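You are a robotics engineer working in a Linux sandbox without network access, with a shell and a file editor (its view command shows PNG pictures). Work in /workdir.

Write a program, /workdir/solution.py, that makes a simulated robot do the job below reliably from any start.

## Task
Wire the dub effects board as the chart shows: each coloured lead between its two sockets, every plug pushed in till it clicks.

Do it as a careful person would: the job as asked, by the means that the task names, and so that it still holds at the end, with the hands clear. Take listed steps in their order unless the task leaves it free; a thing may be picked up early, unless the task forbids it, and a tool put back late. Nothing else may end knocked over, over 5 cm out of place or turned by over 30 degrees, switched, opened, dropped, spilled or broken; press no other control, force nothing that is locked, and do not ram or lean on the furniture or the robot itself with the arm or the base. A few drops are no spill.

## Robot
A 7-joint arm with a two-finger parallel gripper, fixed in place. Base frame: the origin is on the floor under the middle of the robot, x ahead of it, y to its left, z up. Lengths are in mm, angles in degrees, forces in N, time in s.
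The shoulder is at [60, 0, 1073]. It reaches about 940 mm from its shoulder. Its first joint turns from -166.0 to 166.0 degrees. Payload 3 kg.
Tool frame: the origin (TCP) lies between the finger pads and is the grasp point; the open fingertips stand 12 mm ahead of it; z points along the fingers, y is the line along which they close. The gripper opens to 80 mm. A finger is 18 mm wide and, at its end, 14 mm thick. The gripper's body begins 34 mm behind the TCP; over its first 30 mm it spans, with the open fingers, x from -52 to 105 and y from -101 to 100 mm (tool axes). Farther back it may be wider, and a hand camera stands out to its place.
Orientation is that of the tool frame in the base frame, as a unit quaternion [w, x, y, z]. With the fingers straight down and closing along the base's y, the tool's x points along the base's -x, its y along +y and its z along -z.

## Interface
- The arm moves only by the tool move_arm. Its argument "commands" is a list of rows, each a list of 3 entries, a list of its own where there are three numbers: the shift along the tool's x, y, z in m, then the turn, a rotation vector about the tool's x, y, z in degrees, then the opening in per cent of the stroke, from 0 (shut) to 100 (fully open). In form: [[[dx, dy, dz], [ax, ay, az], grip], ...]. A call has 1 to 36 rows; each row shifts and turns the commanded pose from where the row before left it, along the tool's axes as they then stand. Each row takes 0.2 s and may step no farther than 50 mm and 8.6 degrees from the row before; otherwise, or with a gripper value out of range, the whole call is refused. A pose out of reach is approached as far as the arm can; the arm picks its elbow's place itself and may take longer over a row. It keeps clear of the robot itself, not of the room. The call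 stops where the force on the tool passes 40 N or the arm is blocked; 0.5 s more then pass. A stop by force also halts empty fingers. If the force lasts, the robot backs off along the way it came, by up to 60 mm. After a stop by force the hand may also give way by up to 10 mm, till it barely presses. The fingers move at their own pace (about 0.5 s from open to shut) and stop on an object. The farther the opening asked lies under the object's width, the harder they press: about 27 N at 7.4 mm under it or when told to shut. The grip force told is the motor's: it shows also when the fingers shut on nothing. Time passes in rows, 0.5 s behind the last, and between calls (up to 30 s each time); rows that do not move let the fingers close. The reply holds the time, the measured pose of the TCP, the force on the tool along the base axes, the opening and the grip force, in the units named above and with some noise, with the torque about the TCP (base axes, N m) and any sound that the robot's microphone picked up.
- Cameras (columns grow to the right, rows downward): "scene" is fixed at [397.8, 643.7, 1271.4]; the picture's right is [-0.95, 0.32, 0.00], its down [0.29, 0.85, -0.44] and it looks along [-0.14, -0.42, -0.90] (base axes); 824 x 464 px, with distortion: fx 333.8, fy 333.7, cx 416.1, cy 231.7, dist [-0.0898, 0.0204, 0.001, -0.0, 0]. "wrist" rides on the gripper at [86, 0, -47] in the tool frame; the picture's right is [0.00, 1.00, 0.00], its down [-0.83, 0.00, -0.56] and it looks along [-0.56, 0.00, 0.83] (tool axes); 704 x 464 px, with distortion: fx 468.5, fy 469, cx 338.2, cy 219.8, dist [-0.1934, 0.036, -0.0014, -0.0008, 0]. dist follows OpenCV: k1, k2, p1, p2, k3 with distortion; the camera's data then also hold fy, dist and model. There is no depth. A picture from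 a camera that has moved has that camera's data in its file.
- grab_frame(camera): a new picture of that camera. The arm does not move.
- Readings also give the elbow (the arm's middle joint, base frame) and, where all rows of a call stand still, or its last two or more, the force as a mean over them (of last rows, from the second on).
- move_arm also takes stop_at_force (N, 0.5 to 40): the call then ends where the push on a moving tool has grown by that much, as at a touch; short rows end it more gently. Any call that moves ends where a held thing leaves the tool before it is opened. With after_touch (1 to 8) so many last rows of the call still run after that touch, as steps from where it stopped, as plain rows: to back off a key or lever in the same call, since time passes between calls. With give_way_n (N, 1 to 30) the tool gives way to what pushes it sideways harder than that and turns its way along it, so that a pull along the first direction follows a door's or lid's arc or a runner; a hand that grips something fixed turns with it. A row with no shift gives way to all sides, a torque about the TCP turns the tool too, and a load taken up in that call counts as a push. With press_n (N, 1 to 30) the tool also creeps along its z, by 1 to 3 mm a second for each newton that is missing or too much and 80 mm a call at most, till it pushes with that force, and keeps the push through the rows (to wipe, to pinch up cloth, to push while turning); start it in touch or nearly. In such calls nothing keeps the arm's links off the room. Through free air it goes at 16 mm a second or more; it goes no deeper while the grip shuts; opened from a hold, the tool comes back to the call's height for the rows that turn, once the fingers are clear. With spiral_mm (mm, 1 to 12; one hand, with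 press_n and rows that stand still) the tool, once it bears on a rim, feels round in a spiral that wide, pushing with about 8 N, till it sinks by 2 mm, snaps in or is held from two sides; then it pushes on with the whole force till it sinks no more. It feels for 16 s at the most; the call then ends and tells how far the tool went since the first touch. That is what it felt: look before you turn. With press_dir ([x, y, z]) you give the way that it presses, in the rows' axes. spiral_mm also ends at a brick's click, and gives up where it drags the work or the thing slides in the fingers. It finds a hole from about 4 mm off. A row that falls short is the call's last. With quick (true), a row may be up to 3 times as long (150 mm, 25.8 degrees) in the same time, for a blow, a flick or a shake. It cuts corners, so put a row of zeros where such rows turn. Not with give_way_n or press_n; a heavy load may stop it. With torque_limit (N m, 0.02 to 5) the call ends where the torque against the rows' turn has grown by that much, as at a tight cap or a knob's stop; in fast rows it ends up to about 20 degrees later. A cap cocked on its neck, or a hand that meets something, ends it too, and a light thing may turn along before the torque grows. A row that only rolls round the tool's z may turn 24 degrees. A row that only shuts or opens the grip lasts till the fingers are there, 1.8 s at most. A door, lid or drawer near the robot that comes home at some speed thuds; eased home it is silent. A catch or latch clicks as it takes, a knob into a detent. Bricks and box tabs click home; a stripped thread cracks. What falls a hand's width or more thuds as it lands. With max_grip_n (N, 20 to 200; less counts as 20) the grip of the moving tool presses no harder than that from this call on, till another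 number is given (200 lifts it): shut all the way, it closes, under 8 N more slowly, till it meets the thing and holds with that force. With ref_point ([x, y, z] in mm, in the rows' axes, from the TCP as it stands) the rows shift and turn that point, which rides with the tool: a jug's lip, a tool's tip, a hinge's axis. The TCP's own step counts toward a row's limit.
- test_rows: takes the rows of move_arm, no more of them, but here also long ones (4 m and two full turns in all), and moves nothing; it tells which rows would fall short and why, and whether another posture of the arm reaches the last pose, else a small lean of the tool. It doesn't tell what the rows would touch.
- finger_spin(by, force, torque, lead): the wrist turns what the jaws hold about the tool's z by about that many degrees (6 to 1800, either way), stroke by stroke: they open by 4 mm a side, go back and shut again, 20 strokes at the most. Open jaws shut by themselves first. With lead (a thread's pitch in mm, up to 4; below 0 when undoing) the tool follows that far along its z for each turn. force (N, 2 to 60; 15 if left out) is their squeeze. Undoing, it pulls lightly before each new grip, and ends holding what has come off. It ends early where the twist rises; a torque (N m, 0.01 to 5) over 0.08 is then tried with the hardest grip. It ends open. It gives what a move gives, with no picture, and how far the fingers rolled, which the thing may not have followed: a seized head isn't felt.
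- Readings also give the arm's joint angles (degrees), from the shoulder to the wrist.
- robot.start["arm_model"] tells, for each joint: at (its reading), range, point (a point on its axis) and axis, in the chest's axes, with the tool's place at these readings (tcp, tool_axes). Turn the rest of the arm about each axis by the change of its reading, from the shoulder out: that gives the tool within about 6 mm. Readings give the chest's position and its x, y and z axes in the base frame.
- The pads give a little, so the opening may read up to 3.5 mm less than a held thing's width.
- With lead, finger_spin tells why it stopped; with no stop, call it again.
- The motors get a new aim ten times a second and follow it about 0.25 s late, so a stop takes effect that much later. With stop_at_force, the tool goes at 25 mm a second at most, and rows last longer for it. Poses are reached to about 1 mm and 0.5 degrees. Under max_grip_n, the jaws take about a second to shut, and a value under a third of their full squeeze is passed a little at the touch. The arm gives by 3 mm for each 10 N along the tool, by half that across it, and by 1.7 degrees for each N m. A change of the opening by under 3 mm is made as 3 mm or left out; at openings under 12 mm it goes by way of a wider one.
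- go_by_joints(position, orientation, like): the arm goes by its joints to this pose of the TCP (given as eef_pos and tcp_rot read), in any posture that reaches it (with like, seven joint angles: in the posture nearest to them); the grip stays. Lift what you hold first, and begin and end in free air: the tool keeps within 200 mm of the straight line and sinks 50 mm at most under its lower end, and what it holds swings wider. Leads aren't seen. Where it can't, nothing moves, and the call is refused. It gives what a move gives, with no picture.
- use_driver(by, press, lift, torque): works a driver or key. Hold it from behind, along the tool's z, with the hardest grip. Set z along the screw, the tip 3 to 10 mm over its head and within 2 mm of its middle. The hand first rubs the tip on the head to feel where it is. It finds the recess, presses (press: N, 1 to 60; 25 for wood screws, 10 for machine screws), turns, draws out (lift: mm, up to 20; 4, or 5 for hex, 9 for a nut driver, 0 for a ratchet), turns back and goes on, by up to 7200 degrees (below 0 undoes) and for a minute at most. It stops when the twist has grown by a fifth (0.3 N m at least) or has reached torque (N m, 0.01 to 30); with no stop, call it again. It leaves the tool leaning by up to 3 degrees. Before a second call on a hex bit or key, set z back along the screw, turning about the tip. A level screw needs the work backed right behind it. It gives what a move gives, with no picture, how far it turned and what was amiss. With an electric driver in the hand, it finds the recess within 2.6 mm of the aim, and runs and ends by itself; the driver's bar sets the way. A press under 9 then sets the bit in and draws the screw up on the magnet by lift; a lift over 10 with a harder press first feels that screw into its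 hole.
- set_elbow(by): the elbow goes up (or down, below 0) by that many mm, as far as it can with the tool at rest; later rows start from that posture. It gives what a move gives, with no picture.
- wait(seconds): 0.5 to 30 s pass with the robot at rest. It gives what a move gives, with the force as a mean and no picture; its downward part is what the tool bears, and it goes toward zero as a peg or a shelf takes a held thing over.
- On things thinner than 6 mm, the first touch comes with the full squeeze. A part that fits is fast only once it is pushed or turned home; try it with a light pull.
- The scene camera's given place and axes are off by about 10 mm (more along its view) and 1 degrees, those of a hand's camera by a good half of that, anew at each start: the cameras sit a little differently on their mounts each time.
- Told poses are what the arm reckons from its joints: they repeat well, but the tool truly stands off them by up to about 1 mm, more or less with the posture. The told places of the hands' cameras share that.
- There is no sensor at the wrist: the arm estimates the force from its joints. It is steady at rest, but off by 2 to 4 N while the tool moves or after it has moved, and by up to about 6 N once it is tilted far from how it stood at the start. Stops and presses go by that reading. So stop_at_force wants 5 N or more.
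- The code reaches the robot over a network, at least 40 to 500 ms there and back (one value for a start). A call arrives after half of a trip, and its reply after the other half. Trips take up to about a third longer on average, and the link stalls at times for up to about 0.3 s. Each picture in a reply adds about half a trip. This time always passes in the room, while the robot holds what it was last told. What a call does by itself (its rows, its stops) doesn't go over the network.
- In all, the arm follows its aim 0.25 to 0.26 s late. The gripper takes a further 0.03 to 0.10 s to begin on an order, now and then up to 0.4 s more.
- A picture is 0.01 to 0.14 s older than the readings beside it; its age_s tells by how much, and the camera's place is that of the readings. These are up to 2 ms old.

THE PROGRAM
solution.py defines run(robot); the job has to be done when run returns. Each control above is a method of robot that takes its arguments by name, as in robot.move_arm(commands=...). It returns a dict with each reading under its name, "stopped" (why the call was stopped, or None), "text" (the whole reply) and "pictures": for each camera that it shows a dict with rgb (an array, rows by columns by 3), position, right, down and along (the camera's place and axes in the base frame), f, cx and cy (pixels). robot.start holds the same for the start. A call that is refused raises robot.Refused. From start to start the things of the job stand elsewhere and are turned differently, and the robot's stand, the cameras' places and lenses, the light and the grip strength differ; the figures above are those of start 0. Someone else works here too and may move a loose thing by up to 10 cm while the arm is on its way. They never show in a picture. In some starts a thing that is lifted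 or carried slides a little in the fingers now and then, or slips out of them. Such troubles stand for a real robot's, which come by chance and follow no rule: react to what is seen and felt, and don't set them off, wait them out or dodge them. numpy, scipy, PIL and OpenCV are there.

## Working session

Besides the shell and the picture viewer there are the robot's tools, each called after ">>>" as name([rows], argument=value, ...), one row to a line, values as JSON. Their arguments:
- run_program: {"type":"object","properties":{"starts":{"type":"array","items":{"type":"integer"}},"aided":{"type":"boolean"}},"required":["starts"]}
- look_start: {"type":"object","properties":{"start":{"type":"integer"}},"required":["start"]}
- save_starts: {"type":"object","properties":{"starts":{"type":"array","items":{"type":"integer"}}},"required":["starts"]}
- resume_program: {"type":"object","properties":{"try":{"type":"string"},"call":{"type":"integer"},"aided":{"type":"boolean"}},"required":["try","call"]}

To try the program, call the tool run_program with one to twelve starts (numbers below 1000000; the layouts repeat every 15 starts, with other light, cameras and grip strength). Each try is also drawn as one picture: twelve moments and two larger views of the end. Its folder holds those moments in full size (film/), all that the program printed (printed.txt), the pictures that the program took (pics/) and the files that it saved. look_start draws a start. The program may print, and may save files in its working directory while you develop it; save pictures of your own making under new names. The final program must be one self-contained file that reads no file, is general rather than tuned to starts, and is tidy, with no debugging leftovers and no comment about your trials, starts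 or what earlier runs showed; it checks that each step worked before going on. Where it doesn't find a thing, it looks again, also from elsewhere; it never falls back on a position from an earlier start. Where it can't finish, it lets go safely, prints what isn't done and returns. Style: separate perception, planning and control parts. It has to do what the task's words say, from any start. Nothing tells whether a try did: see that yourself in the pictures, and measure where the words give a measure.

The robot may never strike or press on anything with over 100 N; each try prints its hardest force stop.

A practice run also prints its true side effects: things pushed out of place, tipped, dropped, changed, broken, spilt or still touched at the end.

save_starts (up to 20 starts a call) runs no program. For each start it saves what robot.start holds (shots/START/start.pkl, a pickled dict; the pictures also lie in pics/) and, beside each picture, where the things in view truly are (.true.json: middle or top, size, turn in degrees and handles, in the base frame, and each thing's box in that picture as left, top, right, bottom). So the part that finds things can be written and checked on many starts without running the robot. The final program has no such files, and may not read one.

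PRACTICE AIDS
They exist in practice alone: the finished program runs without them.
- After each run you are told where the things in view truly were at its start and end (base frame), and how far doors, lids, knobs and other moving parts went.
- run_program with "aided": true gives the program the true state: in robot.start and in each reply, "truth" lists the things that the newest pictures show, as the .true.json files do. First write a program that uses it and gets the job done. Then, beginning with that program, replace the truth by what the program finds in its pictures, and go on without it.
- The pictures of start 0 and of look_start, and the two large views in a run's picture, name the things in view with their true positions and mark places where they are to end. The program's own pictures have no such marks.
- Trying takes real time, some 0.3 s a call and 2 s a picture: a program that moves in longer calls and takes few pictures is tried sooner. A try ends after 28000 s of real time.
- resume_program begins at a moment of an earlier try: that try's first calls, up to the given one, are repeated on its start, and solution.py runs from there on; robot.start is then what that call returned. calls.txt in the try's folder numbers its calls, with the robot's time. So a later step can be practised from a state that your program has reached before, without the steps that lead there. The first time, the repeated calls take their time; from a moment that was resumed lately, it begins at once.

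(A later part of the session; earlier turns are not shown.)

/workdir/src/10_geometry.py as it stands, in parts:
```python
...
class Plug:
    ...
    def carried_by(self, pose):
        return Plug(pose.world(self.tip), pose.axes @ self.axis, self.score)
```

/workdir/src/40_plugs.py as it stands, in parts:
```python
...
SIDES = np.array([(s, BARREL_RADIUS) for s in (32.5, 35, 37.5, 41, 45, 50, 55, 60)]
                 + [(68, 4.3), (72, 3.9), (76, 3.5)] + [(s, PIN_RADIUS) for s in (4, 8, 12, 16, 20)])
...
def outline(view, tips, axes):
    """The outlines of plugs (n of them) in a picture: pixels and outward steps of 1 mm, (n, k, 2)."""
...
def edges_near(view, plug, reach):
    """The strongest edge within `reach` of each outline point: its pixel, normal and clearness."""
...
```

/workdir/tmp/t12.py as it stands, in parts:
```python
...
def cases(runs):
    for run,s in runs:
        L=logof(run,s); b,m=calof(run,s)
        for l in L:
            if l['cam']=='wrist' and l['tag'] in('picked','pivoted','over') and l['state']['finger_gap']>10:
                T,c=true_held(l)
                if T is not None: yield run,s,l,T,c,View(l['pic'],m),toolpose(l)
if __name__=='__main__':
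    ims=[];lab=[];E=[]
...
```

View /workdir/tmp/a.png

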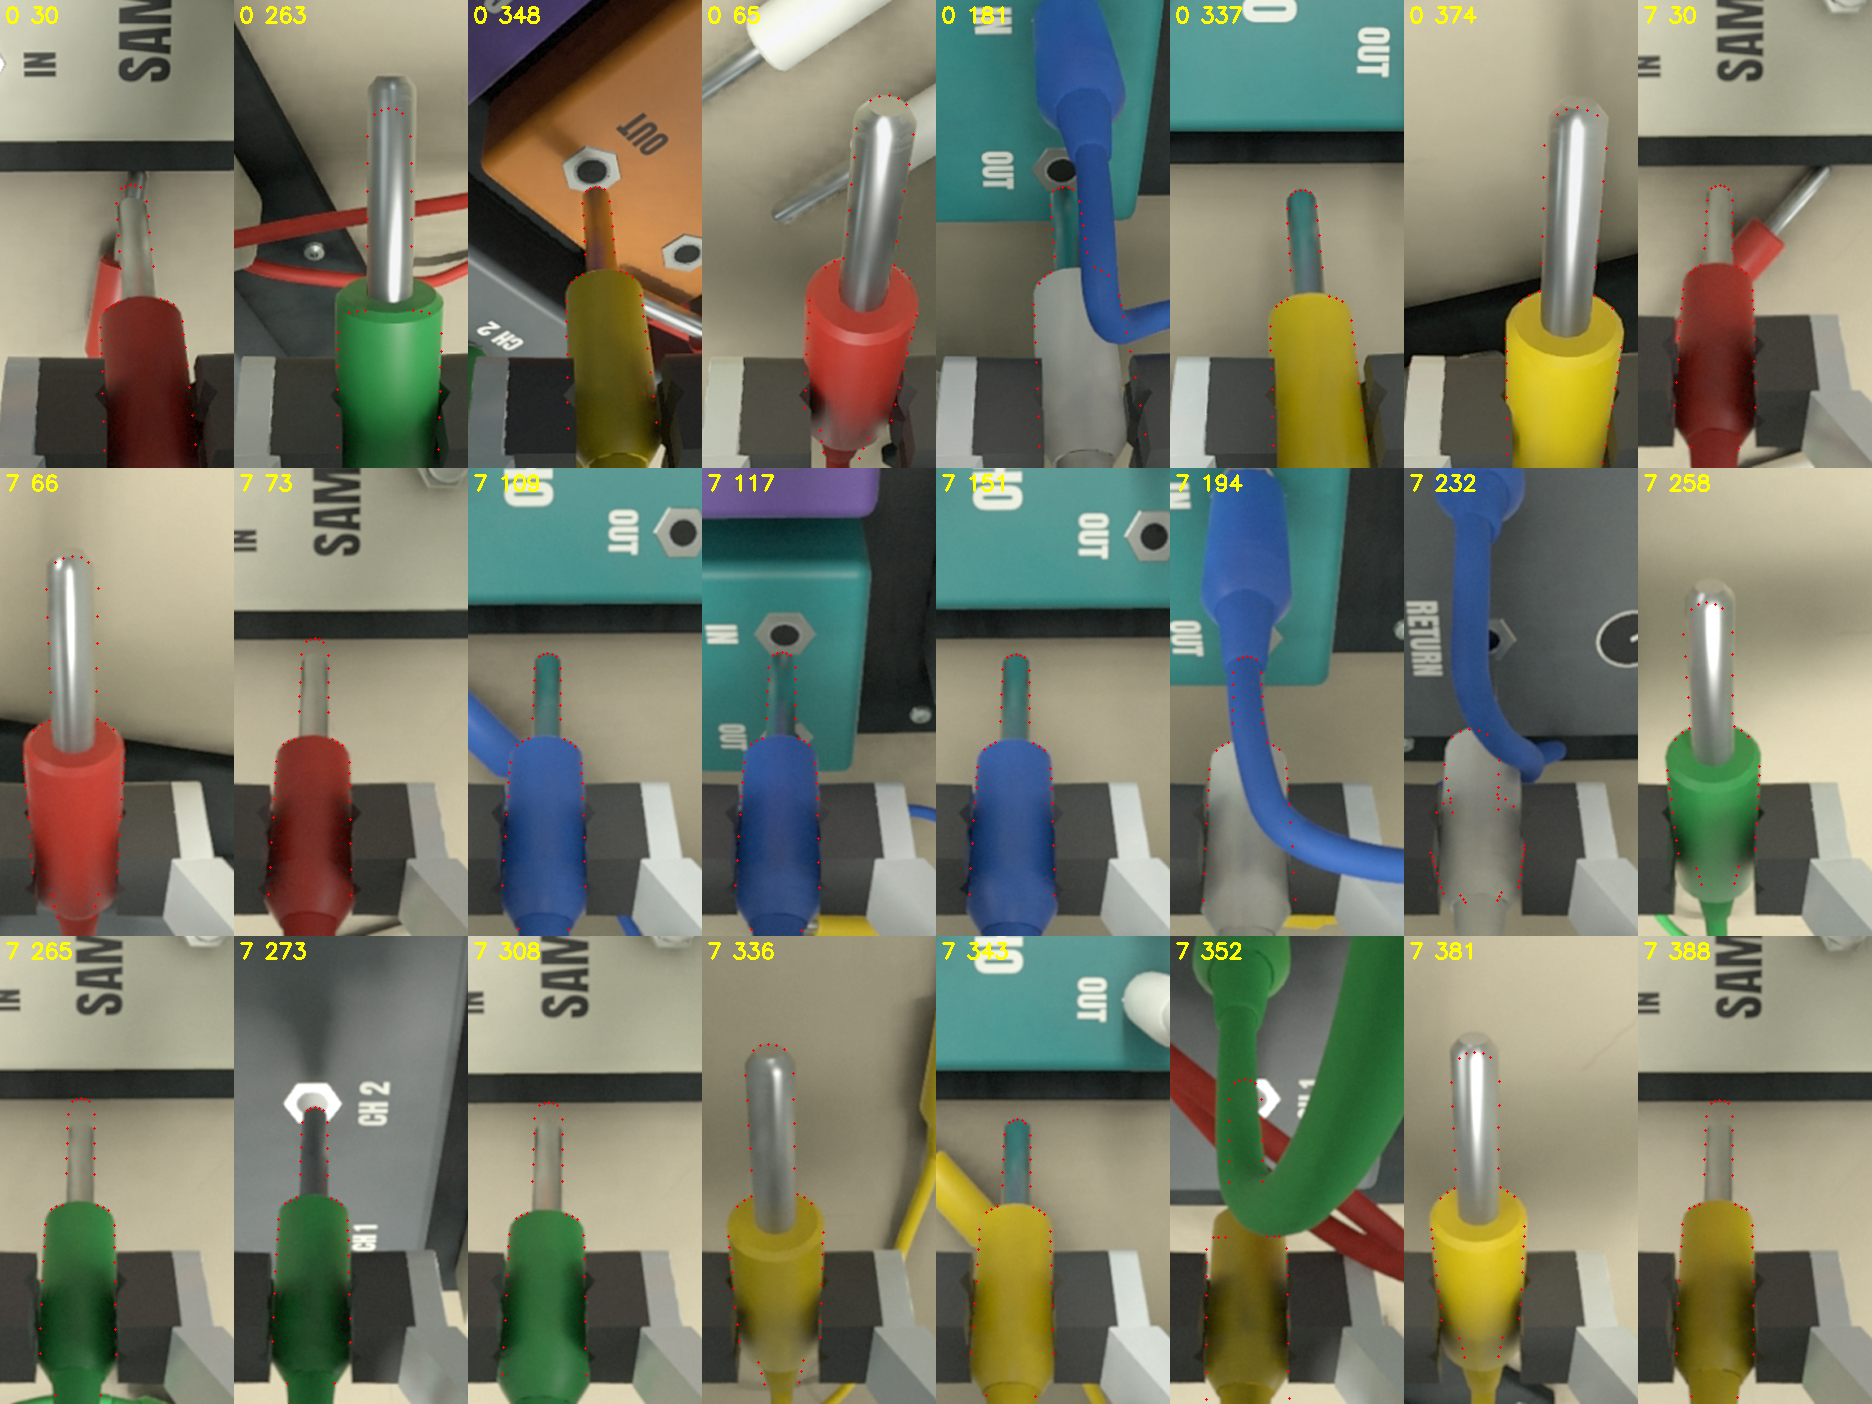

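```bash
cd /workdir && cat > tmp/t13.py <<'EOF'
exec(open('/workdir/tmp/t12.py').read().split("if __name__")[0])
C=list(cases([(9,0),(10,0),(10,7),(10,27),(10,19)]))
front=np.r_[SIDES[:, 0], SIDES[:, 0], np.zeros(11)] < 40
for g in (0.5,1,1.6,2.2):
    R={}
    for run,s,l,T,c,v,P in C:
        if l['tag']=='over' : continue
        x=(v.rgb.astype(np.float32)/255)**g
        v.smooth=cv2.GaussianBlur(x,(0,0),0.7)*16/g/ (0.4**(g-0.5))
        p=T.carried_by(P)
        # align laterally, then measure the width errors
        found,n,clear=edges_near(v,p,1.3); px,o=(a[0] for a in outline(v,p.tip[None],p.axis[None])); d=np.sum((found-px)*n,1); sc=np.linalg.norm(o,axis=1)
        w=(d[:16]+d[16:32])/2/sc[:16]
        k=(s,'white' if c=='white' else 'col')
        R.setdefault(k,[]).append([np.median(w[:3]),np.median(w[11:16])])
    print(g,' '.join(f"{k}: {np.median(x,0)}±{1.48*np.median(abs(np.array(x)-np.median(x,0)),0)}" for k,x in R.items() if k[1]=='col'))
    print('    ',' '.join(f"{k}: {np.median(x,0)}" for k,x in R.items() if k[1]!='col'))
EOF
python3 tmp/t13.py
```

```text
0.5 (0, 'col'): [-0.1  -0.05]±[0.15 0.07] (7, 'col'): [-0.16 -0.11]±[0.07 0.18] (27, 'col'): [-0.1  -0.07]±[0.09 0.07] (19, 'col'): [-0.05 -0.12]±[0.12 0.14]
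     (0, 'white'): [-0.03 -0.04] (7, 'white'): [-0.03 -0.04] (27, 'white'): [-0.06 -0.05]
1 (0, 'col'): [-0.02 -0.05]±[0.11 0.08] (7, 'col'): [-0.1 -0.1]±[0.04 0.13] (27, 'col'): [-0.05 -0.06]±[0.11 0.07] (19, 'col'): [-0.03 -0.12]±[0.12 0.11]
     (0, 'white'): [-0.03 -0.04] (7, 'white'): [-0.03 -0.02] (27, 'white'): [-0.06 -0.04]
1.6 (0, 'col'): [-0.03 -0.04]±[0.08 0.07] (7, 'col'): [-0.05 -0.11]±[0.05 0.14] (27, 'col'): [-0.03 -0.05]±[0.11 0.06] (19, 'col'): [ 0.01 -0.11]±[0.09 0.1 ]
     (0, 'white'): [-0.04 -0.03] (7, 'white'): [-0.02 -0.01] (27, 'white'): [-0.06 -0.03]
2.2 (0, 'col'): [-0.01 -0.04]±[0.04 0.06] (7, 'col'): [-0.03 -0.1 ]±[0.05 0.17] (27, 'col'): [-0.01 -0.03]±[0.09 0.05] (19, 'col'): [ 0.01 -0.1 ]±[0.04 0.11]
     (0, 'white'): [-0.03 -0.03] (7, 'white'): [-0.01 -0.  ] (27, 'white'): [-0.06 -0.02]
```

```bash
cd /workdir && ls -la . src dev tmp runs | head -150 && cat src/00_head.py src/10_geometry.py src/20_view.py
```

```text
.:
total 76
drwxr-xr-x  9 agent agent  4096 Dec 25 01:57 .
drwxr-xr-x 22 root  root   4096 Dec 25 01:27 ..
drwxr-xr-x  2 agent agent  4096 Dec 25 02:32 dev
drwxr-xr-x  2 agent agent  4096 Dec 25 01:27 pics
drwxr-xr-x 22 agent agent  4096 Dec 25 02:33 runs
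drwxr-xr-x 37 agent agent  4096 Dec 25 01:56 shots
-rw-r--r--  1 agent agent 39918 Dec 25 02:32 solution.py
drwxr-xr-x  2 agent agent  4096 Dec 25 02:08 src
drwxr-xr-x  3 agent agent  4096 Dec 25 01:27 start0
drwxr-xr-x  2 agent agent  4096 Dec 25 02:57 tmp

dev:
total 64
drwxr-xr-x 2 agent agent 4096 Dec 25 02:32 .
drwxr-xr-x 9 agent agent 4096 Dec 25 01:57 ..
-rw-r--r-- 1 agent agent 3346 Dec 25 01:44 base.py
-rw-r--r-- 1 agent agent 1469 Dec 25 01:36 cam.py
-rw-r--r-- 1 agent agent 1183 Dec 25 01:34 e1.py
-rw-r--r-- 1 agent agent 1208 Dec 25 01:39 e2.py
-rw-r--r-- 1 agent agent 1093 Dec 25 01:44 e3.py
-rw-r--r-- 1 agent agent  995 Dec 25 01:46 e4.py
-rw-r--r-- 1 agent agent 1099 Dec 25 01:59 e5.py
-rw-r--r-- 1 agent agent 2122 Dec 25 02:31 load.py
-rw-r--r-- 1 agent agent  751 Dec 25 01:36 mont.py
-rwxr-xr-x 1 agent agent  249 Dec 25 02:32 notes.sh
-rw-r--r-- 1 agent agent 8690 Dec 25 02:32 proto.py
-rw-r--r-- 1 agent agent  896 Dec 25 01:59 rec.py

runs:
total 88
drwxr-xr-x 22 agent agent 4096 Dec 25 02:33 .
drwxr-xr-x  9 agent agent 4096 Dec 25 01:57 ..
drwxr-xr-x  3 agent agent 4096 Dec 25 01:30 002_start1
drwxr-xr-x  4 agent agent 4096 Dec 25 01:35 003_start0
drwxr-xr-x  4 agent agent 4096 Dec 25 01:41 004_start0
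drwxr-xr-x  4 agent agent 4096 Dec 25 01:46 005_start0
drwxr-xr-x  4 agent agent 4096 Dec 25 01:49 006_start0
drwxr-xr-x  4 agent agent 4096 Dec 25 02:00 008_start10
drwxr-xr-x  4 agent agent 4096 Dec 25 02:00 008_start14
drwxr-xr-x  4 agent agent 4096 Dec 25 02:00 008_start19
drwxr-xr-x  4 agent agent 4096 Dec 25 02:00 008_start2
drwxr-xr-x  4 agent agent 4096 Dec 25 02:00 008_start20
drwxr-xr-x  4 agent agent 4096 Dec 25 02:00 008_start21
drwxr-xr-x  4 agent agent 4096 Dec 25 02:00 008_start27
drwxr-xr-x  4 agent agent 4096 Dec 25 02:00 008_start33
drwxr-xr-x  4 agent agent 4096 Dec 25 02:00 008_start7
drwxr-xr-x  4 agent agent 4096 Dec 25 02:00 008_start8
drwxr-xr-x  4 agent agent 4096 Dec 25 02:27 009_start0
drwxr-xr-x  4 agent agent 4096 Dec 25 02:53 010_start0
drwxr-xr-x  4 agent agent 4096 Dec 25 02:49 010_start19
drwxr-xr-x  4 agent agent 4096 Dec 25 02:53 010_start27
drwxr-xr-x  4 agent agent 4096 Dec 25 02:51 010_start7

src:
total 48
drwxr-xr-x 2 agent agent  4096 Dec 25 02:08 .
drwxr-xr-x 9 agent agent  4096 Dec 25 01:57 ..
-rw-r--r-- 1 agent agent  2319 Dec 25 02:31 00_head.py
-rw-r--r-- 1 agent agent  2581 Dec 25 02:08 10_geometry.py
-rw-r--r-- 1 agent agent  3741 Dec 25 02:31 20_view.py
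-rw-r--r-- 1 agent agent  6045 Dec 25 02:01 30_board.py
-rw-r--r-- 1 agent agent 12822 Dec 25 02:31 40_plugs.py
-rw-r--r-- 1 agent agent  2824 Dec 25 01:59 70_arm.py

tmp:
total 19024
drwxr-xr-x 2 agent agent    4096 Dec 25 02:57 .
drwxr-xr-x 9 agent agent    4096 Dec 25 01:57 ..
-rw-r--r-- 1 agent agent 3015056 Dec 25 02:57 a.png
-rw-r--r-- 1 agent agent 1014871 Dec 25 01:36 b.png
-rw-r--r-- 1 agent agent    1683 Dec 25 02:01 cal8.pkl
-rw-r--r-- 1 agent agent     176 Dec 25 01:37 corr0.npy
-rw-r--r-- 1 agent agent 3241893 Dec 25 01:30 sc0.png
-rw-r--r-- 1 agent agent 3366307 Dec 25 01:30 sc1.png
-rw-r--r-- 1 agent agent 1694481 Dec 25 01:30 sc2.png
-rw-r--r-- 1 agent agent    1220 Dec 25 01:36 t1.py
-rw-r--r-- 1 agent agent     950 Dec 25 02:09 t10.py
-rw-r--r-- 1 agent agent     507 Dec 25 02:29 t11.py
-rw-r--r-- 1 agent agent    1277 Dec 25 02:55 t12.py
-rw-r--r-- 1 agent agent    1014 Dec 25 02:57 t13.py
-rw-r--r-- 1 agent agent    2343 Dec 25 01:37 t2.py
-rw-r--r-- 1 agent agent    1133 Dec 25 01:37 t3.py
-rw-r--r-- 1 agent agent     330 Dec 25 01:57 t4.py
-rw-r--r-- 1 agent agent    1107 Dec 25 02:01 t5.py
-rw-r--r-- 1 agent agent     409 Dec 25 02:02 t6.py
-rw-r--r-- 1 agent agent    1192 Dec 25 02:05 t7.py
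-rw-r--r-- 1 agent agent     746 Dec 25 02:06 t8.py
-rw-r--r-- 1 agent agent     822 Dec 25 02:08 t9.py
-rw-r--r-- 1 agent agent 4170493 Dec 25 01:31 wr0.png
-rw-r--r-- 1 agent agent 2893423 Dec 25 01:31 wr1.png
"""Wire a dub effects board with five patch leads, as its chart shows.

The plugs lie flat and the sockets face up, and the hand is too bulky to make that quarter turn
with one fixed grip. So each plug is taken from above, swung upright between the finger pads by
easing its tip against the side of a pedal or of the mixer, and then pushed home till it clicks.

Parts: shapes, geometry, perception, planning, control, and the job that ties them together.
Lengths are in mm, angles in degrees, forces in N.
"""
from dataclasses import dataclass

import cv2
import numpy as np
from scipy.optimize import least_squares
from scipy.spatial.transform import Rotation

# ------------------------------------------------------------------------------------- shapes

COLOURS = ("red", "yellow", "green", "white", "blue")

# The board in its own frame: u runs along the pedals' sockets from SAMPLER to ECHO, v from the
# pedals to the mixer, and heights count from the common top of the pedals and the mixer.
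SOCKETS = {
    "SAMPLER IN": (-158, 0), "SAMPLER OUT": (-118, 0), "FILTER IN": (-66, 0), "FILTER OUT": (-26, 0),
    "SIREN GATE": (26, 0), "SIREN OUT": (66, 0), "ECHO IN": (118, 0), "ECHO OUT": (158, 0),
    "CH 1": (-112, 80), "CH 2": (-56, 80), "CH 3": (0, 80), "SEND": (56, 80), "RETURN": (112, 80),
}
DIALS = [(u, 118) for u in (-112, -56, 0, 56, 112)]
PEDAL_U = (-138, -46, 46, 138)
PEDAL_HALF_WIDTH, PEDAL_FRONT, PEDAL_BACK = 39, -97, 19
MIXER_HALF_WIDTH, MIXER_FRONT, MIXER_BACK = 148, 43, 153
PLATE_HALF_WIDTH, PLATE_FRONT, PLATE_BACK, PLATE_TOP = 194, -110, 178, -30
SWITCH_V, SWITCH_RADIUS, SWITCH_HEIGHT = -68, 8, 14
TABLE_TOP = -40
USUAL_TOP_HEIGHT = 770      # where the search for the board begins; the height is then measured

# A plug, as radius over the distance from its tip: pin, barrel, taper, boot.
PIN_LENGTH, PIN_RADIUS = 30.0, 3.17
BARREL_END, BARREL_RADIUS = 62.0, 7.5
PLUG_MIDDLE, PLUG_LENGTH = 46.0, 78.0
CORD_RADIUS, CORD_LENGTH = 2.4, 300.0

# The hand camera's nominal place and axes (right, down, along) in the tool frame.
CAMERA_AT = np.array([86.0, 0.0, -47.0])
CAMERA_AXES = np.array([[0.0, -0.827, -0.562], [1.0, 0.0, 0.0], [0.0, -0.562, 0.827]])

GRIP_POINT = np.array([0.0, 0.0, 5.7])      # where a plug's axis crosses the pads, in the tool frame

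UP = np.array([0.0, 0.0, 1.0])


# ----------------------------------------------------------------------------------- geometry

def unit(v):
    v = np.asarray(v, float)
    return v / np.maximum(np.linalg.norm(v, axis=-1, keepdims=True), 1e-12)


def sind(angle):
    return np.sin(np.radians(angle))


def cosd(angle):
    return np.cos(np.radians(angle))


def wrap(angle):
    return (angle + 180.0) % 360.0 - 180.0


def heading(v):
    return float(np.degrees(np.arctan2(v[1], v[0])))


def level(yaw):
    """The level unit vector with this heading."""
    return np.array([cosd(yaw), sind(yaw), 0.0])


def angle_between(a, b):
    return float(np.degrees(np.arccos(np.clip(unit(a) @ unit(b), -1, 1))))


def turn(axis, angle):
    return Rotation.from_rotvec(unit(axis) * np.radians(angle)).as_matrix()


def tool_axes(yaw, lean=0.0):
    """Fingers down, camera side towards `yaw`; a positive lean lowers the camera side."""
    x = level(yaw)
    return np.column_stack([x, np.cross(-UP, x), -UP]) @ turn([0, 1, 0], -lean)


def normals_of(axis):
    """Two unit vectors at right angles to `axis` and to each other."""
    first = unit(np.cross(axis, UP if abs(axis[2]) < 0.9 else [1.0, 0.0, 0.0]))
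    return first, np.cross(axis, first)


@dataclass
class Pose:
    """A place and axes (as columns) in the base frame."""
    at: np.ndarray
    axes: np.ndarray

    def world(self, points):
        return np.asarray(points, float) @ self.axes.T + self.at

    def local(self, points):
        return (np.asarray(points, float) - self.at) @ self.axes

    def shifted(self, by):
        return Pose(self.at + by, self.axes)


class Board(Pose):
    def __init__(self, origin, yaw):
        super().__init__(np.asarray(origin, float), turn(UP, yaw))
        self.yaw = yaw

    def point(self, u, v, height=0.0):
        return self.world([u, v, height])

    def socket(self, name):
        return self.point(*SOCKETS[name])

    @property
    def table_z(self):
        return self.at[2] + TABLE_TOP


@dataclass
class Plug:
    """A plug's tip, and its axis, which points from the cord to the tip."""
    tip: np.ndarray
    axis: np.ndarray
    score: float = 0.0

    def at(self, s):
        """The point(s) on the axis `s` behind the tip."""
        return self.tip - np.multiply.outer(s, self.axis)

    @property
    def middle(self):
        return self.at(PLUG_MIDDLE)

    def seen_from(self, pose):
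        return Plug(pose.local(self.tip), self.axis @ pose.axes, self.score)

    def carried_by(self, pose):
        return Plug(pose.world(self.tip), pose.axes @ self.axis, self.score)


# ---------------------------------------------------------------------- perception: pictures

class View:
    """One picture with its camera. `mount` corrects the told place: a shift and a turn (rad)."""

    def __init__(self, picture, mount=np.zeros(6)):
        self.picture = picture
        self.rgb = np.asarray(picture["rgb"])
        left, _, right = np.linalg.svd(np.column_stack([picture[k] for k in ("right", "down", "along")]))
        self.told = Pose(np.array(picture["position"], float), left @ right)
        self.focal = np.array([picture["f"], picture.get("fy", picture["f"])], float)
        self.centre = np.array([picture["cx"], picture["cy"]], float)
        self.dist = np.array(picture.get("dist", np.zeros(5)), float)
        self.smooth = np.sqrt(cv2.GaussianBlur(self.rgb.astype(np.float32), (0, 0), 0.7) + 4)
        self.masks = {}
        self.remount(mount)

    def remount(self, mount):
        self.at = self.told.world(mount[:3])
        self.axes = self.told.axes @ Rotation.from_rotvec(mount[3:]).as_matrix()
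        return self

    def pixels(self, points):
        """Where points show in the picture; those far outside the field land far outside it."""
        local = (np.asarray(points, float) - self.at) @ self.axes
        depth = np.maximum(local[..., 2], 1e-3)
        x, y = local[..., 0] / depth, local[..., 1] / depth
        k1, k2, p1, p2, k3 = self.dist
        r2 = np.minimum(x * x + y * y, 3.0)
        gain = 1 + r2 * (k1 + r2 * (k2 + r2 * k3))
        bent = np.stack([x * gain + 2 * p1 * x * y + p2 * (r2 + 2 * x * x),
                         y * gain + 2 * p2 * x * y + p1 * (r2 + 2 * y * y)], -1)
        return np.clip(bent * self.focal + self.centre, -9000, 9000)

    def rays(self, pixels):
        matrix = np.array([[self.focal[0], 0, self.centre[0]], [0, self.focal[1], self.centre[1]], [0, 0, 1]])
        flat = cv2.undistortPointsIter(np.asarray(pixels, float).reshape(-1, 1, 2), matrix, self.dist,
                                       None, None, (3, 30, 1e-8)).reshape(-1, 2)
        return unit(np.column_stack([flat, np.ones(len(flat))]) @ self.axes.T)

    def on_level(self, pixels, z):
        rays = self.rays(pixels)
        return self.at + rays * ((z - self.at[2]) / np.minimum(rays[:, 2], -1e-3))[:, None]

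    def inside(self, pixels, margin=0):
        height, width = self.rgb.shape[:2]
        return ((pixels[..., 0] >= margin) & (pixels[..., 0] <= width - 1 - margin)
                & (pixels[..., 1] >= margin) & (pixels[..., 1] <= height - 1 - margin))

    def unwarp(self, image, points):
        """The image's values at a grid of points in space."""
        return sample(image, self.pixels(points))


def sample(image, pixels, outside=0.0):
    """Interpolated values of an image at an array of pixels of any shape."""
    flat = np.asarray(pixels, np.float32).reshape(-1, 2)
    count = len(flat)
    flat = np.pad(flat, ((0, -count % 1024), (0, 0))).reshape(-1, 1024, 2)
    values = cv2.remap(image, flat, None, cv2.INTER_LINEAR, borderValue=(outside,) * 4)
    return values.reshape((-1,) + image.shape[2:])[:count].reshape(pixels.shape[:-1] + image.shape[2:])


def grid(frame, us, vs, height=0.0):
    """Points of a frame's plane: rows follow `vs`, columns `us`."""
    u, v = np.meshgrid(us, vs)
    return frame.world(np.stack([u, v, np.full_like(u, height, float)], -1))


def ramp(value, low, high):
    return np.clip((value - low) / (high - low), 0.0, 1.0).astype(np.float32)


def hue_sat_value(rgb):
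    hsv = cv2.cvtColor(np.asarray(rgb, np.float32) / 255, cv2.COLOR_RGB2HSV)
    return hsv[..., 0], hsv[..., 1], hsv[..., 2]


def near_hue(hue, middle, full, none):
    return ramp(np.abs(wrap(hue - middle)), none, full)
```

```bash
cd /workdir && cat src/30_board.py src/40_plugs.py
```

```text
# --------------------------------------------------------------------- perception: the board

def pedal_colours(rgb):
    """How orange, purple and teal each pixel is: the FILTER, SIREN and ECHO pedals."""
    hue, sat, value = hue_sat_value(cv2.GaussianBlur(rgb, (0, 0), 0.8))
    lit = ramp(value, 0.04, 0.10)
    return np.dstack([near_hue(hue, 28, 12, 20) * ramp(sat, 0.55, 0.70) * lit,
                      near_hue(hue, 272, 25, 40) * ramp(sat, 0.20, 0.35) * lit,
                      near_hue(hue, 172, 25, 40) * ramp(sat, 0.30, 0.45) * lit])


def spot_board(view, z, near=None):
    """The board's rough pose from its three coloured pedals, and how well they fit (up to 1)."""
    cell, span = (5.0, 900.0) if near is None else (2.0, 320.0)
    middle = np.array([0.0, 0.0, z]) if near is None else np.array([near.at[0], near.at[1], z])
    yaws = np.arange(0, 360, 4.0) if near is None else near.yaw + np.arange(-12, 12.1, 1.0)
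    steps = np.arange(-span, span + 1, cell)
    plan = view.unwarp(pedal_colours(view.rgb), grid(Board(middle, 0.0), steps, steps))
    pivot = (len(steps) - 1) / 2
    size = (round(2 * PEDAL_HALF_WIDTH / cell) | 1, round((PEDAL_BACK - PEDAL_FRONT) / cell) | 1)
    pitch = round((PEDAL_U[2] - PEDAL_U[1]) / cell)
    best = (None, -1.0)
    for yaw in yaws:
        turned = cv2.warpAffine(plan, cv2.getRotationMatrix2D((pivot, pivot), yaw, 1.0), plan.shape[:2])
        cover = cv2.blur(turned, size)
        fit = (np.roll(cover[..., 0], pitch, 1) + cover[..., 1] + np.roll(cover[..., 2], -pitch, 1)) / 3
        row, column = np.unravel_index(np.argmax(fit), fit.shape)
        if fit[row, column] > best[1]:
            origin = Board(middle, yaw).point(steps[column] - PEDAL_U[2], steps[row] - (PEDAL_BACK + PEDAL_FRONT) / 2)
            best = (Board(origin, yaw), float(fit[row, column]))
    return best


MARK_CELL = 0.4
NUT_HEIGHT = 0.6
MARKS = np.array([(u, v, NUT_HEIGHT) for u, v in SOCKETS.values()] + [(u, v, 0.0) for u, v in DIALS])


def mark_patterns():
    """Pattern and mask of a socket (a dark hole in a nut) and of a dial (a light ring)."""
    patterns = []
    for outer, inner, shade in ((5.4, 0.0, lambda r: ramp(r, 2.9, 3.9)),
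                                (11.5, 6.8, lambda r: np.exp(-((r - 9.1) / 0.8) ** 2) + 0.3 * ramp(r, 9, 10))):
        steps = np.arange(-np.ceil(outer / MARK_CELL), np.ceil(outer / MARK_CELL) + 1) * MARK_CELL
        radius = np.hypot(*np.meshgrid(steps, steps))
        patterns.append((shade(radius).astype(np.float32), ((radius <= outer) & (radius >= inner)).astype(np.float32)))
    return patterns


def peak_of(surface):
    """The highest point of a surface to a fraction of a cell: (column, row), or None at its rim."""
    row, column = np.unravel_index(np.argmax(surface), surface.shape)
    if not (0 < row < surface.shape[0] - 1 and 0 < column < surface.shape[1] - 1):
        return None
    return np.array([index + 0.5 * (a - c) / min(a - 2 * b + c, -1e-6) for index, (a, b, c) in
                     ((column, surface[row, column - 1:column + 2]), (row, surface[row - 1:row + 2, column]))])


def find_marks(view, board, common, single):
    """{mark: pixel} of the sockets and dials, `common` off as a whole and `single` off each."""
    grey = cv2.cvtColor(view.rgb, cv2.COLOR_RGB2GRAY).astype(np.float32)
    reach, patterns, matches = round((common + single) / MARK_CELL), mark_patterns(), []
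    for index, (u, v, height) in enumerate(MARKS):
        pattern, mask = patterns[index >= len(SOCKETS)]
        half = reach + len(pattern) // 2
        steps = np.arange(-half, half + 1) * MARK_CELL
        patch = view.unwarp(grey, grid(board, u + steps, v + steps, height))
        match = np.nan_to_num(cv2.matchTemplate(patch, pattern, cv2.TM_CCOEFF_NORMED, mask=mask), posinf=0, neginf=0)
        matches.append(np.where(np.abs(match) > 1, 0, match))
    near = round(single / MARK_CELL)
    window = np.ones((near | 1, near | 1), np.uint8)
    votes = sum(cv2.dilate(np.maximum(match, 0) ** 4, window) for match in matches)
    votes = cv2.GaussianBlur(votes, (0, 0), near / 3)[near:2 * reach + 1 - near, near:2 * reach + 1 - near]
    row, column = np.unravel_index(np.argmax(votes), votes.shape)
    found = {}
    for index, match in enumerate(matches):
        part = match[row:row + 2 * near + 1, column:column + 2 * near + 1]
        peak = peak_of(part)
        if peak is not None and part.max() > 0.75:
            offset = (peak + [column, row] - reach) * MARK_CELL
            pixel = view.pixels(board.world(MARKS[index] + [*offset, 0]))
            if view.inside(pixel, 15):
                found[index] = pixel
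    return found


def calibrate(views, board):
    """The board's pose and the camera's true mount, fitted to the marks in several views.

    Also returns the number of views in which enough marks agree with the fit.
    """
    fit = np.r_[np.zeros(6), board.at, board.yaw]
    spread = np.array([8, 8, 8, 0.015, 0.015, 0.015])
    good_views = 0
    for common, single in ((22, 5), (6, 2.5), (0.8, 1.6)):
        seen = [(view, find_marks(view.remount(fit[:6]), Board(fit[6:9], fit[9]), common, single)) for view in views]
        seen = [(view, MARKS[list(marks)], np.array(list(marks.values()))) for view, marks in seen if len(marks) >= 4]
        if not seen:
            return board, np.zeros(6), 0

        def misses(x):
            return [view.remount(x[:6]).pixels(Board(x[6:9], x[9]).world(marks)) - pixels for view, marks, pixels in seen]

        def residuals(x):
            return np.r_[np.concatenate(misses(x)).ravel(), 0.5 * x[:6] / spread]

        for scale in (common / 2, 0.6):
            fit = least_squares(residuals, fit, loss="soft_l1" if scale > 1 else "cauchy", f_scale=scale,
                                x_scale=np.r_[spread, 8, 8, 8, 1]).x
        good_views = sum(np.sum(np.linalg.norm(miss, axis=1) < 2.0) >= 5 for miss in misses(fit))
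    for view in views:
        view.remount(fit[:6])
    return Board(fit[6:9], fit[9]), fit[:6], int(good_views)


# --------------------------------------------------------------------- perception: the plugs

LEAD_HUES = {"red": (4, 10, 16), "yellow": (52, 9, 16), "green": (131, 14, 24), "blue": (220, 12, 20)}


def lead_mask(view, colour):
    """How much each pixel looks like this lead, from 0 to 1."""
    if colour not in view.masks:
        rgb = cv2.GaussianBlur(view.rgb, (0, 0), 0.7)
        hue, sat, value = hue_sat_value(rgb)
        if colour == "white":
            light = np.log(cv2.GaussianBlur(rgb.min(axis=2).astype(np.float32), (0, 0), 0.8) + 12)
            relief = cv2.morphologyEx(light, cv2.MORPH_TOPHAT, np.ones((61, 61), np.uint8))
            around = cv2.resize(cv2.medianBlur(cv2.resize(np.uint8(light * 40), None, fx=0.25, fy=0.25), 21),
                                light.shape[::-1]) / 40
            mask = ramp(np.minimum(relief, light - around), 0.06, 0.20) * ramp(sat, 0.27, 0.19) * ramp(value, 0.15, 0.3)
        else:
            least = 0.48 if colour == "yellow" else 0.38
            mask = near_hue(hue, *LEAD_HUES[colour]) * ramp(sat, least, least + 0.14) * ramp(value, 0.03, 0.08)
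        view.masks[colour] = mask
    return view.masks[colour]


# Points of a plug's outline: along its sides as (distance from the tip, radius), round the
# barrel's shoulder and round the tip as angles from the middle.
SIDES = np.array([(s, BARREL_RADIUS) for s in (32.5, 35, 37.5, 41, 45, 50, 55, 60)]
                 + [(68, 4.3), (72, 3.9), (76, 3.5)] + [(s, PIN_RADIUS) for s in (4, 8, 12, 16, 20)])
SHOULDER_ANGLES = np.array([-58, -44, -32, 32, 44, 58])
TIP_ANGLES = np.array([-40, -20, 0, 20, 40])
BARREL, BOOT, PIN, SHOULDER, TIP = range(5)
OUTLINE_PART = np.array(2 * (8 * [BARREL] + 3 * [BOOT] + 5 * [PIN]) + 6 * [SHOULDER] + 5 * [TIP])


def outline(view, tips, axes):
    """The outlines of plugs (n of them) in a picture: pixels and outward steps of 1 mm, (n, k, 2)."""
    tips, axes = tips[:, None], axes[:, None]
    offset = view.at - tips
    ahead = np.sum(offset * axes, -1, keepdims=True)
    away = np.maximum(np.linalg.norm(offset - ahead * axes, axis=-1, keepdims=True), 1.1 * BARREL_RADIUS)
    facing = unit(offset - ahead * axes)
    side = np.cross(axes, facing)
    s, radius = SIDES[:, :1], SIDES[:, 1:]
    points, normals = [], []
    for sign in (1, -1):
        normals.append(radius / away * facing + sign * np.sqrt(1 - (radius / away) ** 2) * side)
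        points.append(tips - s * axes + radius * normals[-1])
    half = np.where(ahead + PIN_LENGTH < 0, 1.0, -1.0)
    angles = SHOULDER_ANGLES[:, None]
    rim = (BARREL_RADIUS - 0.4) * (half * cosd(angles) * facing + sind(angles) * side)
    points.append(tips - (PIN_LENGTH + 0.4) * axes + rim)
    outward = np.cross(half * cosd(angles) * side - sind(angles) * facing, view.at - points[-1])
    normals.append(unit(outward * np.sign(np.sum(outward * axes, -1, keepdims=True))))
    ball = tips - PIN_RADIUS * axes
    onward = unit(np.cross(unit(view.at - ball), side))
    onward *= np.sign(np.sum(onward * axes, -1, keepdims=True))
    normals.append(cosd(TIP_ANGLES[:, None]) * onward + sind(TIP_ANGLES[:, None]) * side)
    points.append(ball + PIN_RADIUS * normals[-1])
    points, normals = np.concatenate(points, 1), np.concatenate(normals, 1)
    pixels = view.pixels(points)
    return pixels, view.pixels(points + normals) - pixels


def plug_fit(views, colour, tips, axes, margin):
    """How well plugs fit the lead's colour, up to 1: coloured `margin` inside the outline, not outside."""
    total, seen = np.zeros(len(tips)), np.zeros(len(tips))
    for view in views:
        mask = lead_mask(view, colour)
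        pixels, outward = outline(view, tips, axes)
        inner, outer = sample(mask, pixels - margin * outward), sample(mask, pixels + margin * outward)
        contrast = inner * (1 - outer)
        core = sample(mask, view.pixels(tips[:, None] - np.arange(35, 62, 5.0)[:, None] * axes[:, None])).mean(1)
        parts = [contrast[:, OUTLINE_PART == part].mean(1) for part in (BARREL, BOOT, SHOULDER)]
        bare_pin = 1 - np.maximum(inner, outer)[:, OUTLINE_PART == PIN].mean(1)
        shown = view.inside(pixels[:, OUTLINE_PART == BARREL], 2).all(1)
        total += shown * core * (0.45 * parts[0] + 0.2 * parts[1] + 0.25 * parts[2] + 0.1 * bare_pin)
        seen += shown
    return total / np.maximum(seen, min(2, len(views)))


def polish_plug(views, colour, plug, floor, flat=False):
    """The best fit near a rough plug, by a search that narrows step by step."""
    random = np.random.default_rng(0)
    middle, axis = plug.middle, plug.axis
    freedom = np.array([1.0, 1.0, 0.0 if flat else 1.0])
    for spread in np.geomspace(4.0, 0.25, 12):
        middles = middle + random.normal(0, spread, (160, 3)) * freedom
        axes = unit(axis + random.normal(0, spread / 18, (160, 3)) * freedom)
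        middles[:, 2] = np.maximum(middles[:, 2], floor - 2)
        fits = plug_fit(views, colour, middles + PLUG_MIDDLE * axes, axes, np.clip(spread, 1.0, 2.5))
        best = np.argsort(-fits)[:10]
        middle, axis = middles[best].mean(0), unit(axes[best].mean(0))
    tip = middle + PLUG_MIDDLE * axis
    return Plug(tip, axis, float(plug_fit(views, colour, tip[None], axis[None], 2.0)[0]))


def thickness(view, colour):
    """Each pixel's distance to the edge of the lead's colour, as an angle of view (rad)."""
    solid = cv2.morphologyEx(np.uint8(lead_mask(view, colour) > 0.45), cv2.MORPH_CLOSE, np.ones((3, 3), np.uint8))
    return cv2.GaussianBlur(cv2.distanceTransform(solid, cv2.DIST_L2, 5), (0, 0), 1.0) / view.focal[0]


def barrel_spots(views, colour, heights, allowed):
    """Points at which the views show something of the colour that is as thick as a barrel."""
    maps = [thickness(view, colour) for view in views]
    spots = []
    for view, thick in zip(views, maps):
        ridge = (thick >= cv2.dilate(thick, np.ones((7, 7), np.uint8))) & (thick > 0.008)
        pixels = np.argwhere(ridge)[:, ::-1]
        if not len(pixels):
            continue
        points = np.stack([view.on_level(pixels, z) for z in heights], 1)
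        fit, seen = np.zeros(points.shape[:2]), np.zeros(points.shape[:2])
        for other, other_thick in zip(views, maps):
            there = other.pixels(points)
            radius = sample(other_thick, there) * ((points - other.at) @ other.axes[:, 2])
            fit += ramp(radius, 3.0, 6.3) * ramp(radius, 12.0, 9.0)
            seen += other.inside(there, 4)
        fit = fit / np.maximum(seen, min(2, len(views))) * allowed(points)
        fit -= 0.0005 * np.arange(len(heights))
        spots += [(row.max(), line[row.argmax()]) for row, line in zip(fit, points) if row.max() > 0.55]
    chosen = []
    for _, point in sorted(spots, key=lambda spot: -spot[0]):
        if all(np.linalg.norm(point - other) > 12 for other in chosen):
            chosen.append(point)
    return chosen[:24]


def sphere_directions(count):
    z = 1 - (np.arange(count) + 0.5) * 2 / count
    yaw = np.arange(count) * 137.508
    return np.column_stack([np.sqrt(1 - z * z) * cosd(yaw), np.sqrt(1 - z * z) * sind(yaw), z])


def find_plugs(views, colour, table_z, allowed=lambda points: 1.0, flat=False):
    """The plugs of a colour that the views show, best first. `flat` ones lie on the table.

    One view is enough for flat plugs; any other pose takes two views from different places.
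    """
    floor = table_z + BARREL_RADIUS
    heights = [floor] if flat else floor + np.arange(0, 150, 3.0)
    directions = np.array([level(yaw) for yaw in range(0, 360, 10)]) if flat else sphere_directions(220)
    axes = np.tile(directions, (3, 1))
    reach = PLUG_MIDDLE + np.repeat([-7.0, 0.0, 7.0], len(directions))[:, None]
    rough = []
    for spot in barrel_spots(views, colour, heights, allowed):
        fits = plug_fit(views, colour, spot + reach * axes, axes, 2.5)
        for _ in range(2):
            best = np.argmax(fits)
            rough.append(Plug(spot + reach[best] * axes[best], axes[best], fits[best]))
            fits[axes @ axes[best] > 0.3] = 0
    rough = sorted((plug for plug in rough if plug.score > 0.3), key=lambda plug: -plug.score)[:10]
    plugs = []
    for plug in sorted((polish_plug(views, colour, plug, floor, flat) for plug in rough), key=lambda plug: -plug.score):
        if plug.score > 0.5 and all(np.linalg.norm(plug.middle - other.middle) > 13 for other in plugs):
            plugs.append(plug)
    return plugs


def edges_near(view, plug, reach):
    """The strongest edge within `reach` of each outline point: its pixel, normal and clearness."""
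    pixels, outward = (part[0] for part in outline(view, plug.tip[None], plug.axis[None]))
    normals, scale = unit(outward), np.median(np.linalg.norm(outward, axis=1))
    width = reach * scale + 1.0
    steps = np.arange(-np.ceil(width) - 1.5, np.ceil(width) + 1.6, 0.5)
    along = normals[:, ::-1] * [1, -1] * 0.5 * scale
    lines = pixels[:, None] + steps[:, None] * normals[:, None]
    profile = sum(sample(view.smooth, lines + shift * along[:, None]) for shift in (-1, 0, 1)) / 3
    change = np.linalg.norm(profile[:, 4:] - profile[:, :-4], axis=2)
    steps = steps[2:-2]
    peaks = (change[:, 1:-1] >= change[:, 2:]) & (change[:, 1:-1] >= change[:, :-2])
    best = 1 + np.argmax(peaks * change[:, 1:-1] * np.exp(-0.7 * (steps[1:-1] / width) ** 2), axis=1)
    a, b, c = (change[np.arange(len(best)), best + k] for k in (-1, 0, 1))
    offset = steps[best] + 0.25 * np.clip((a - c) / np.minimum(a - 2 * b + c, -1e-6), -1, 1)
    clear = ramp(b, 0.15, 0.8) * peaks.any(axis=1) * view.inside(pixels, 4)
    return pixels + offset[:, None] * normals, normals, clear


def fit_edges(views, plug, expected, shown=1.0):
    """The plug whose outline lies on the edges in the views, and the share of edges that agree.

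    `expected` gives what else is known of the plug, as misses in standard deviations.
    """
    across = np.array(normals_of(plug.axis))

    def plug_of(x):
        axis = unit(plug.axis + x[3:] @ across / 30)
        return Plug(plug.middle + x[:3] + PLUG_MIDDLE * axis, axis, plug.score)

    def misses(x):
        guess = plug_of(x)
        return np.concatenate([np.sum((outline(view, guess.tip[None], guess.axis[None])[0][0] - found) * normals, axis=1)
                               for view, (found, normals, _) in zip(views, edges)])

    def residuals(x):
        miss = misses(x)
        return np.r_[weights * miss / np.sqrt(1 + (miss / tolerance) ** 2) / 0.7, expected(plug_of(x)), x / 8]

    x = np.zeros(5)
    for reach, tolerance in ((1.6, 3.0), (1.0, 1.5), (0.5, 1.0)):
        edges = [edges_near(view, plug_of(x), reach) for view in views]
        weights = np.concatenate([clear * shown for _, _, clear in edges])
        x = least_squares(residuals, x, method="lm", max_nfev=60).x
    agreeing = np.sum(weights * (np.abs(misses(x)) < 1.2)) / np.sum(shown * np.ones((len(views), len(OUTLINE_PART))))
    return plug_of(x), float(agreeing)


def held_plug(view, tool, colour):
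    """The plug between the fingers, in the tool frame; its score is 0 if there is none."""
    swing, reach, offset = (a.ravel() for a in np.meshgrid(np.arange(-24, 110, 4.0), np.arange(42, 70, 1.0),
                                                           np.arange(-10, 10.1, 1.25)))
    axes = np.column_stack([sind(swing), 0 * swing, cosd(swing)])
    tips = GRIP_POINT + reach[:, None] * axes + offset[:, None] * axes[:, ::-1] * [1, 0, -1]
    front = np.r_[SIDES[:, 0], SIDES[:, 0], np.zeros(11)] < 40
    pixels, outward = outline(view, tool.world(tips), axes @ tool.axes.T)
    pixels, outward, parts = pixels[:, front], outward[:, front], OUTLINE_PART[front]
    inner, outer = (sample(view.smooth, pixels + margin * outward) for margin in (-0.7, 0.7))
    contrast = ramp(np.linalg.norm(inner - outer, axis=2), 0.2, 2.0) ** 0.7
    fit = sum(weight * contrast[:, parts == part].mean(1) for part, weight in ((BARREL, 0.25), (SHOULDER, 0.25), (PIN, 0.25), (TIP, 0.25)))
    if colour != "white":
        mask = lead_mask(view, colour)
        coloured = sample(mask, pixels - 1.0 * outward) * (1 - sample(mask, pixels + 1.0 * outward))
        fit = fit + 0.5 * coloured[:, (parts == BARREL) | (parts == SHOULDER)].mean(1)

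    def between_pads(guess):
        guess = guess.seen_from(tool)
        return [guess.at(51.0)[1] / 0.7, guess.axis[1] / 0.02]

    found = []
    for _ in range(4):
        best = np.argmax(fit)
        plug, agreeing = fit_edges([view], Plug(tips[best], axes[best]).carried_by(tool), between_pads, front * 1.0)
        found.append(Plug(plug.tip, plug.axis, agreeing + 0.3 * fit[best]).seen_from(tool))
        fit[(np.linalg.norm(tips - tips[best], axis=1) < 4) & (np.abs(swing - swing[best]) < 9)] = 0
    return max(found, key=lambda plug: plug.score)
```

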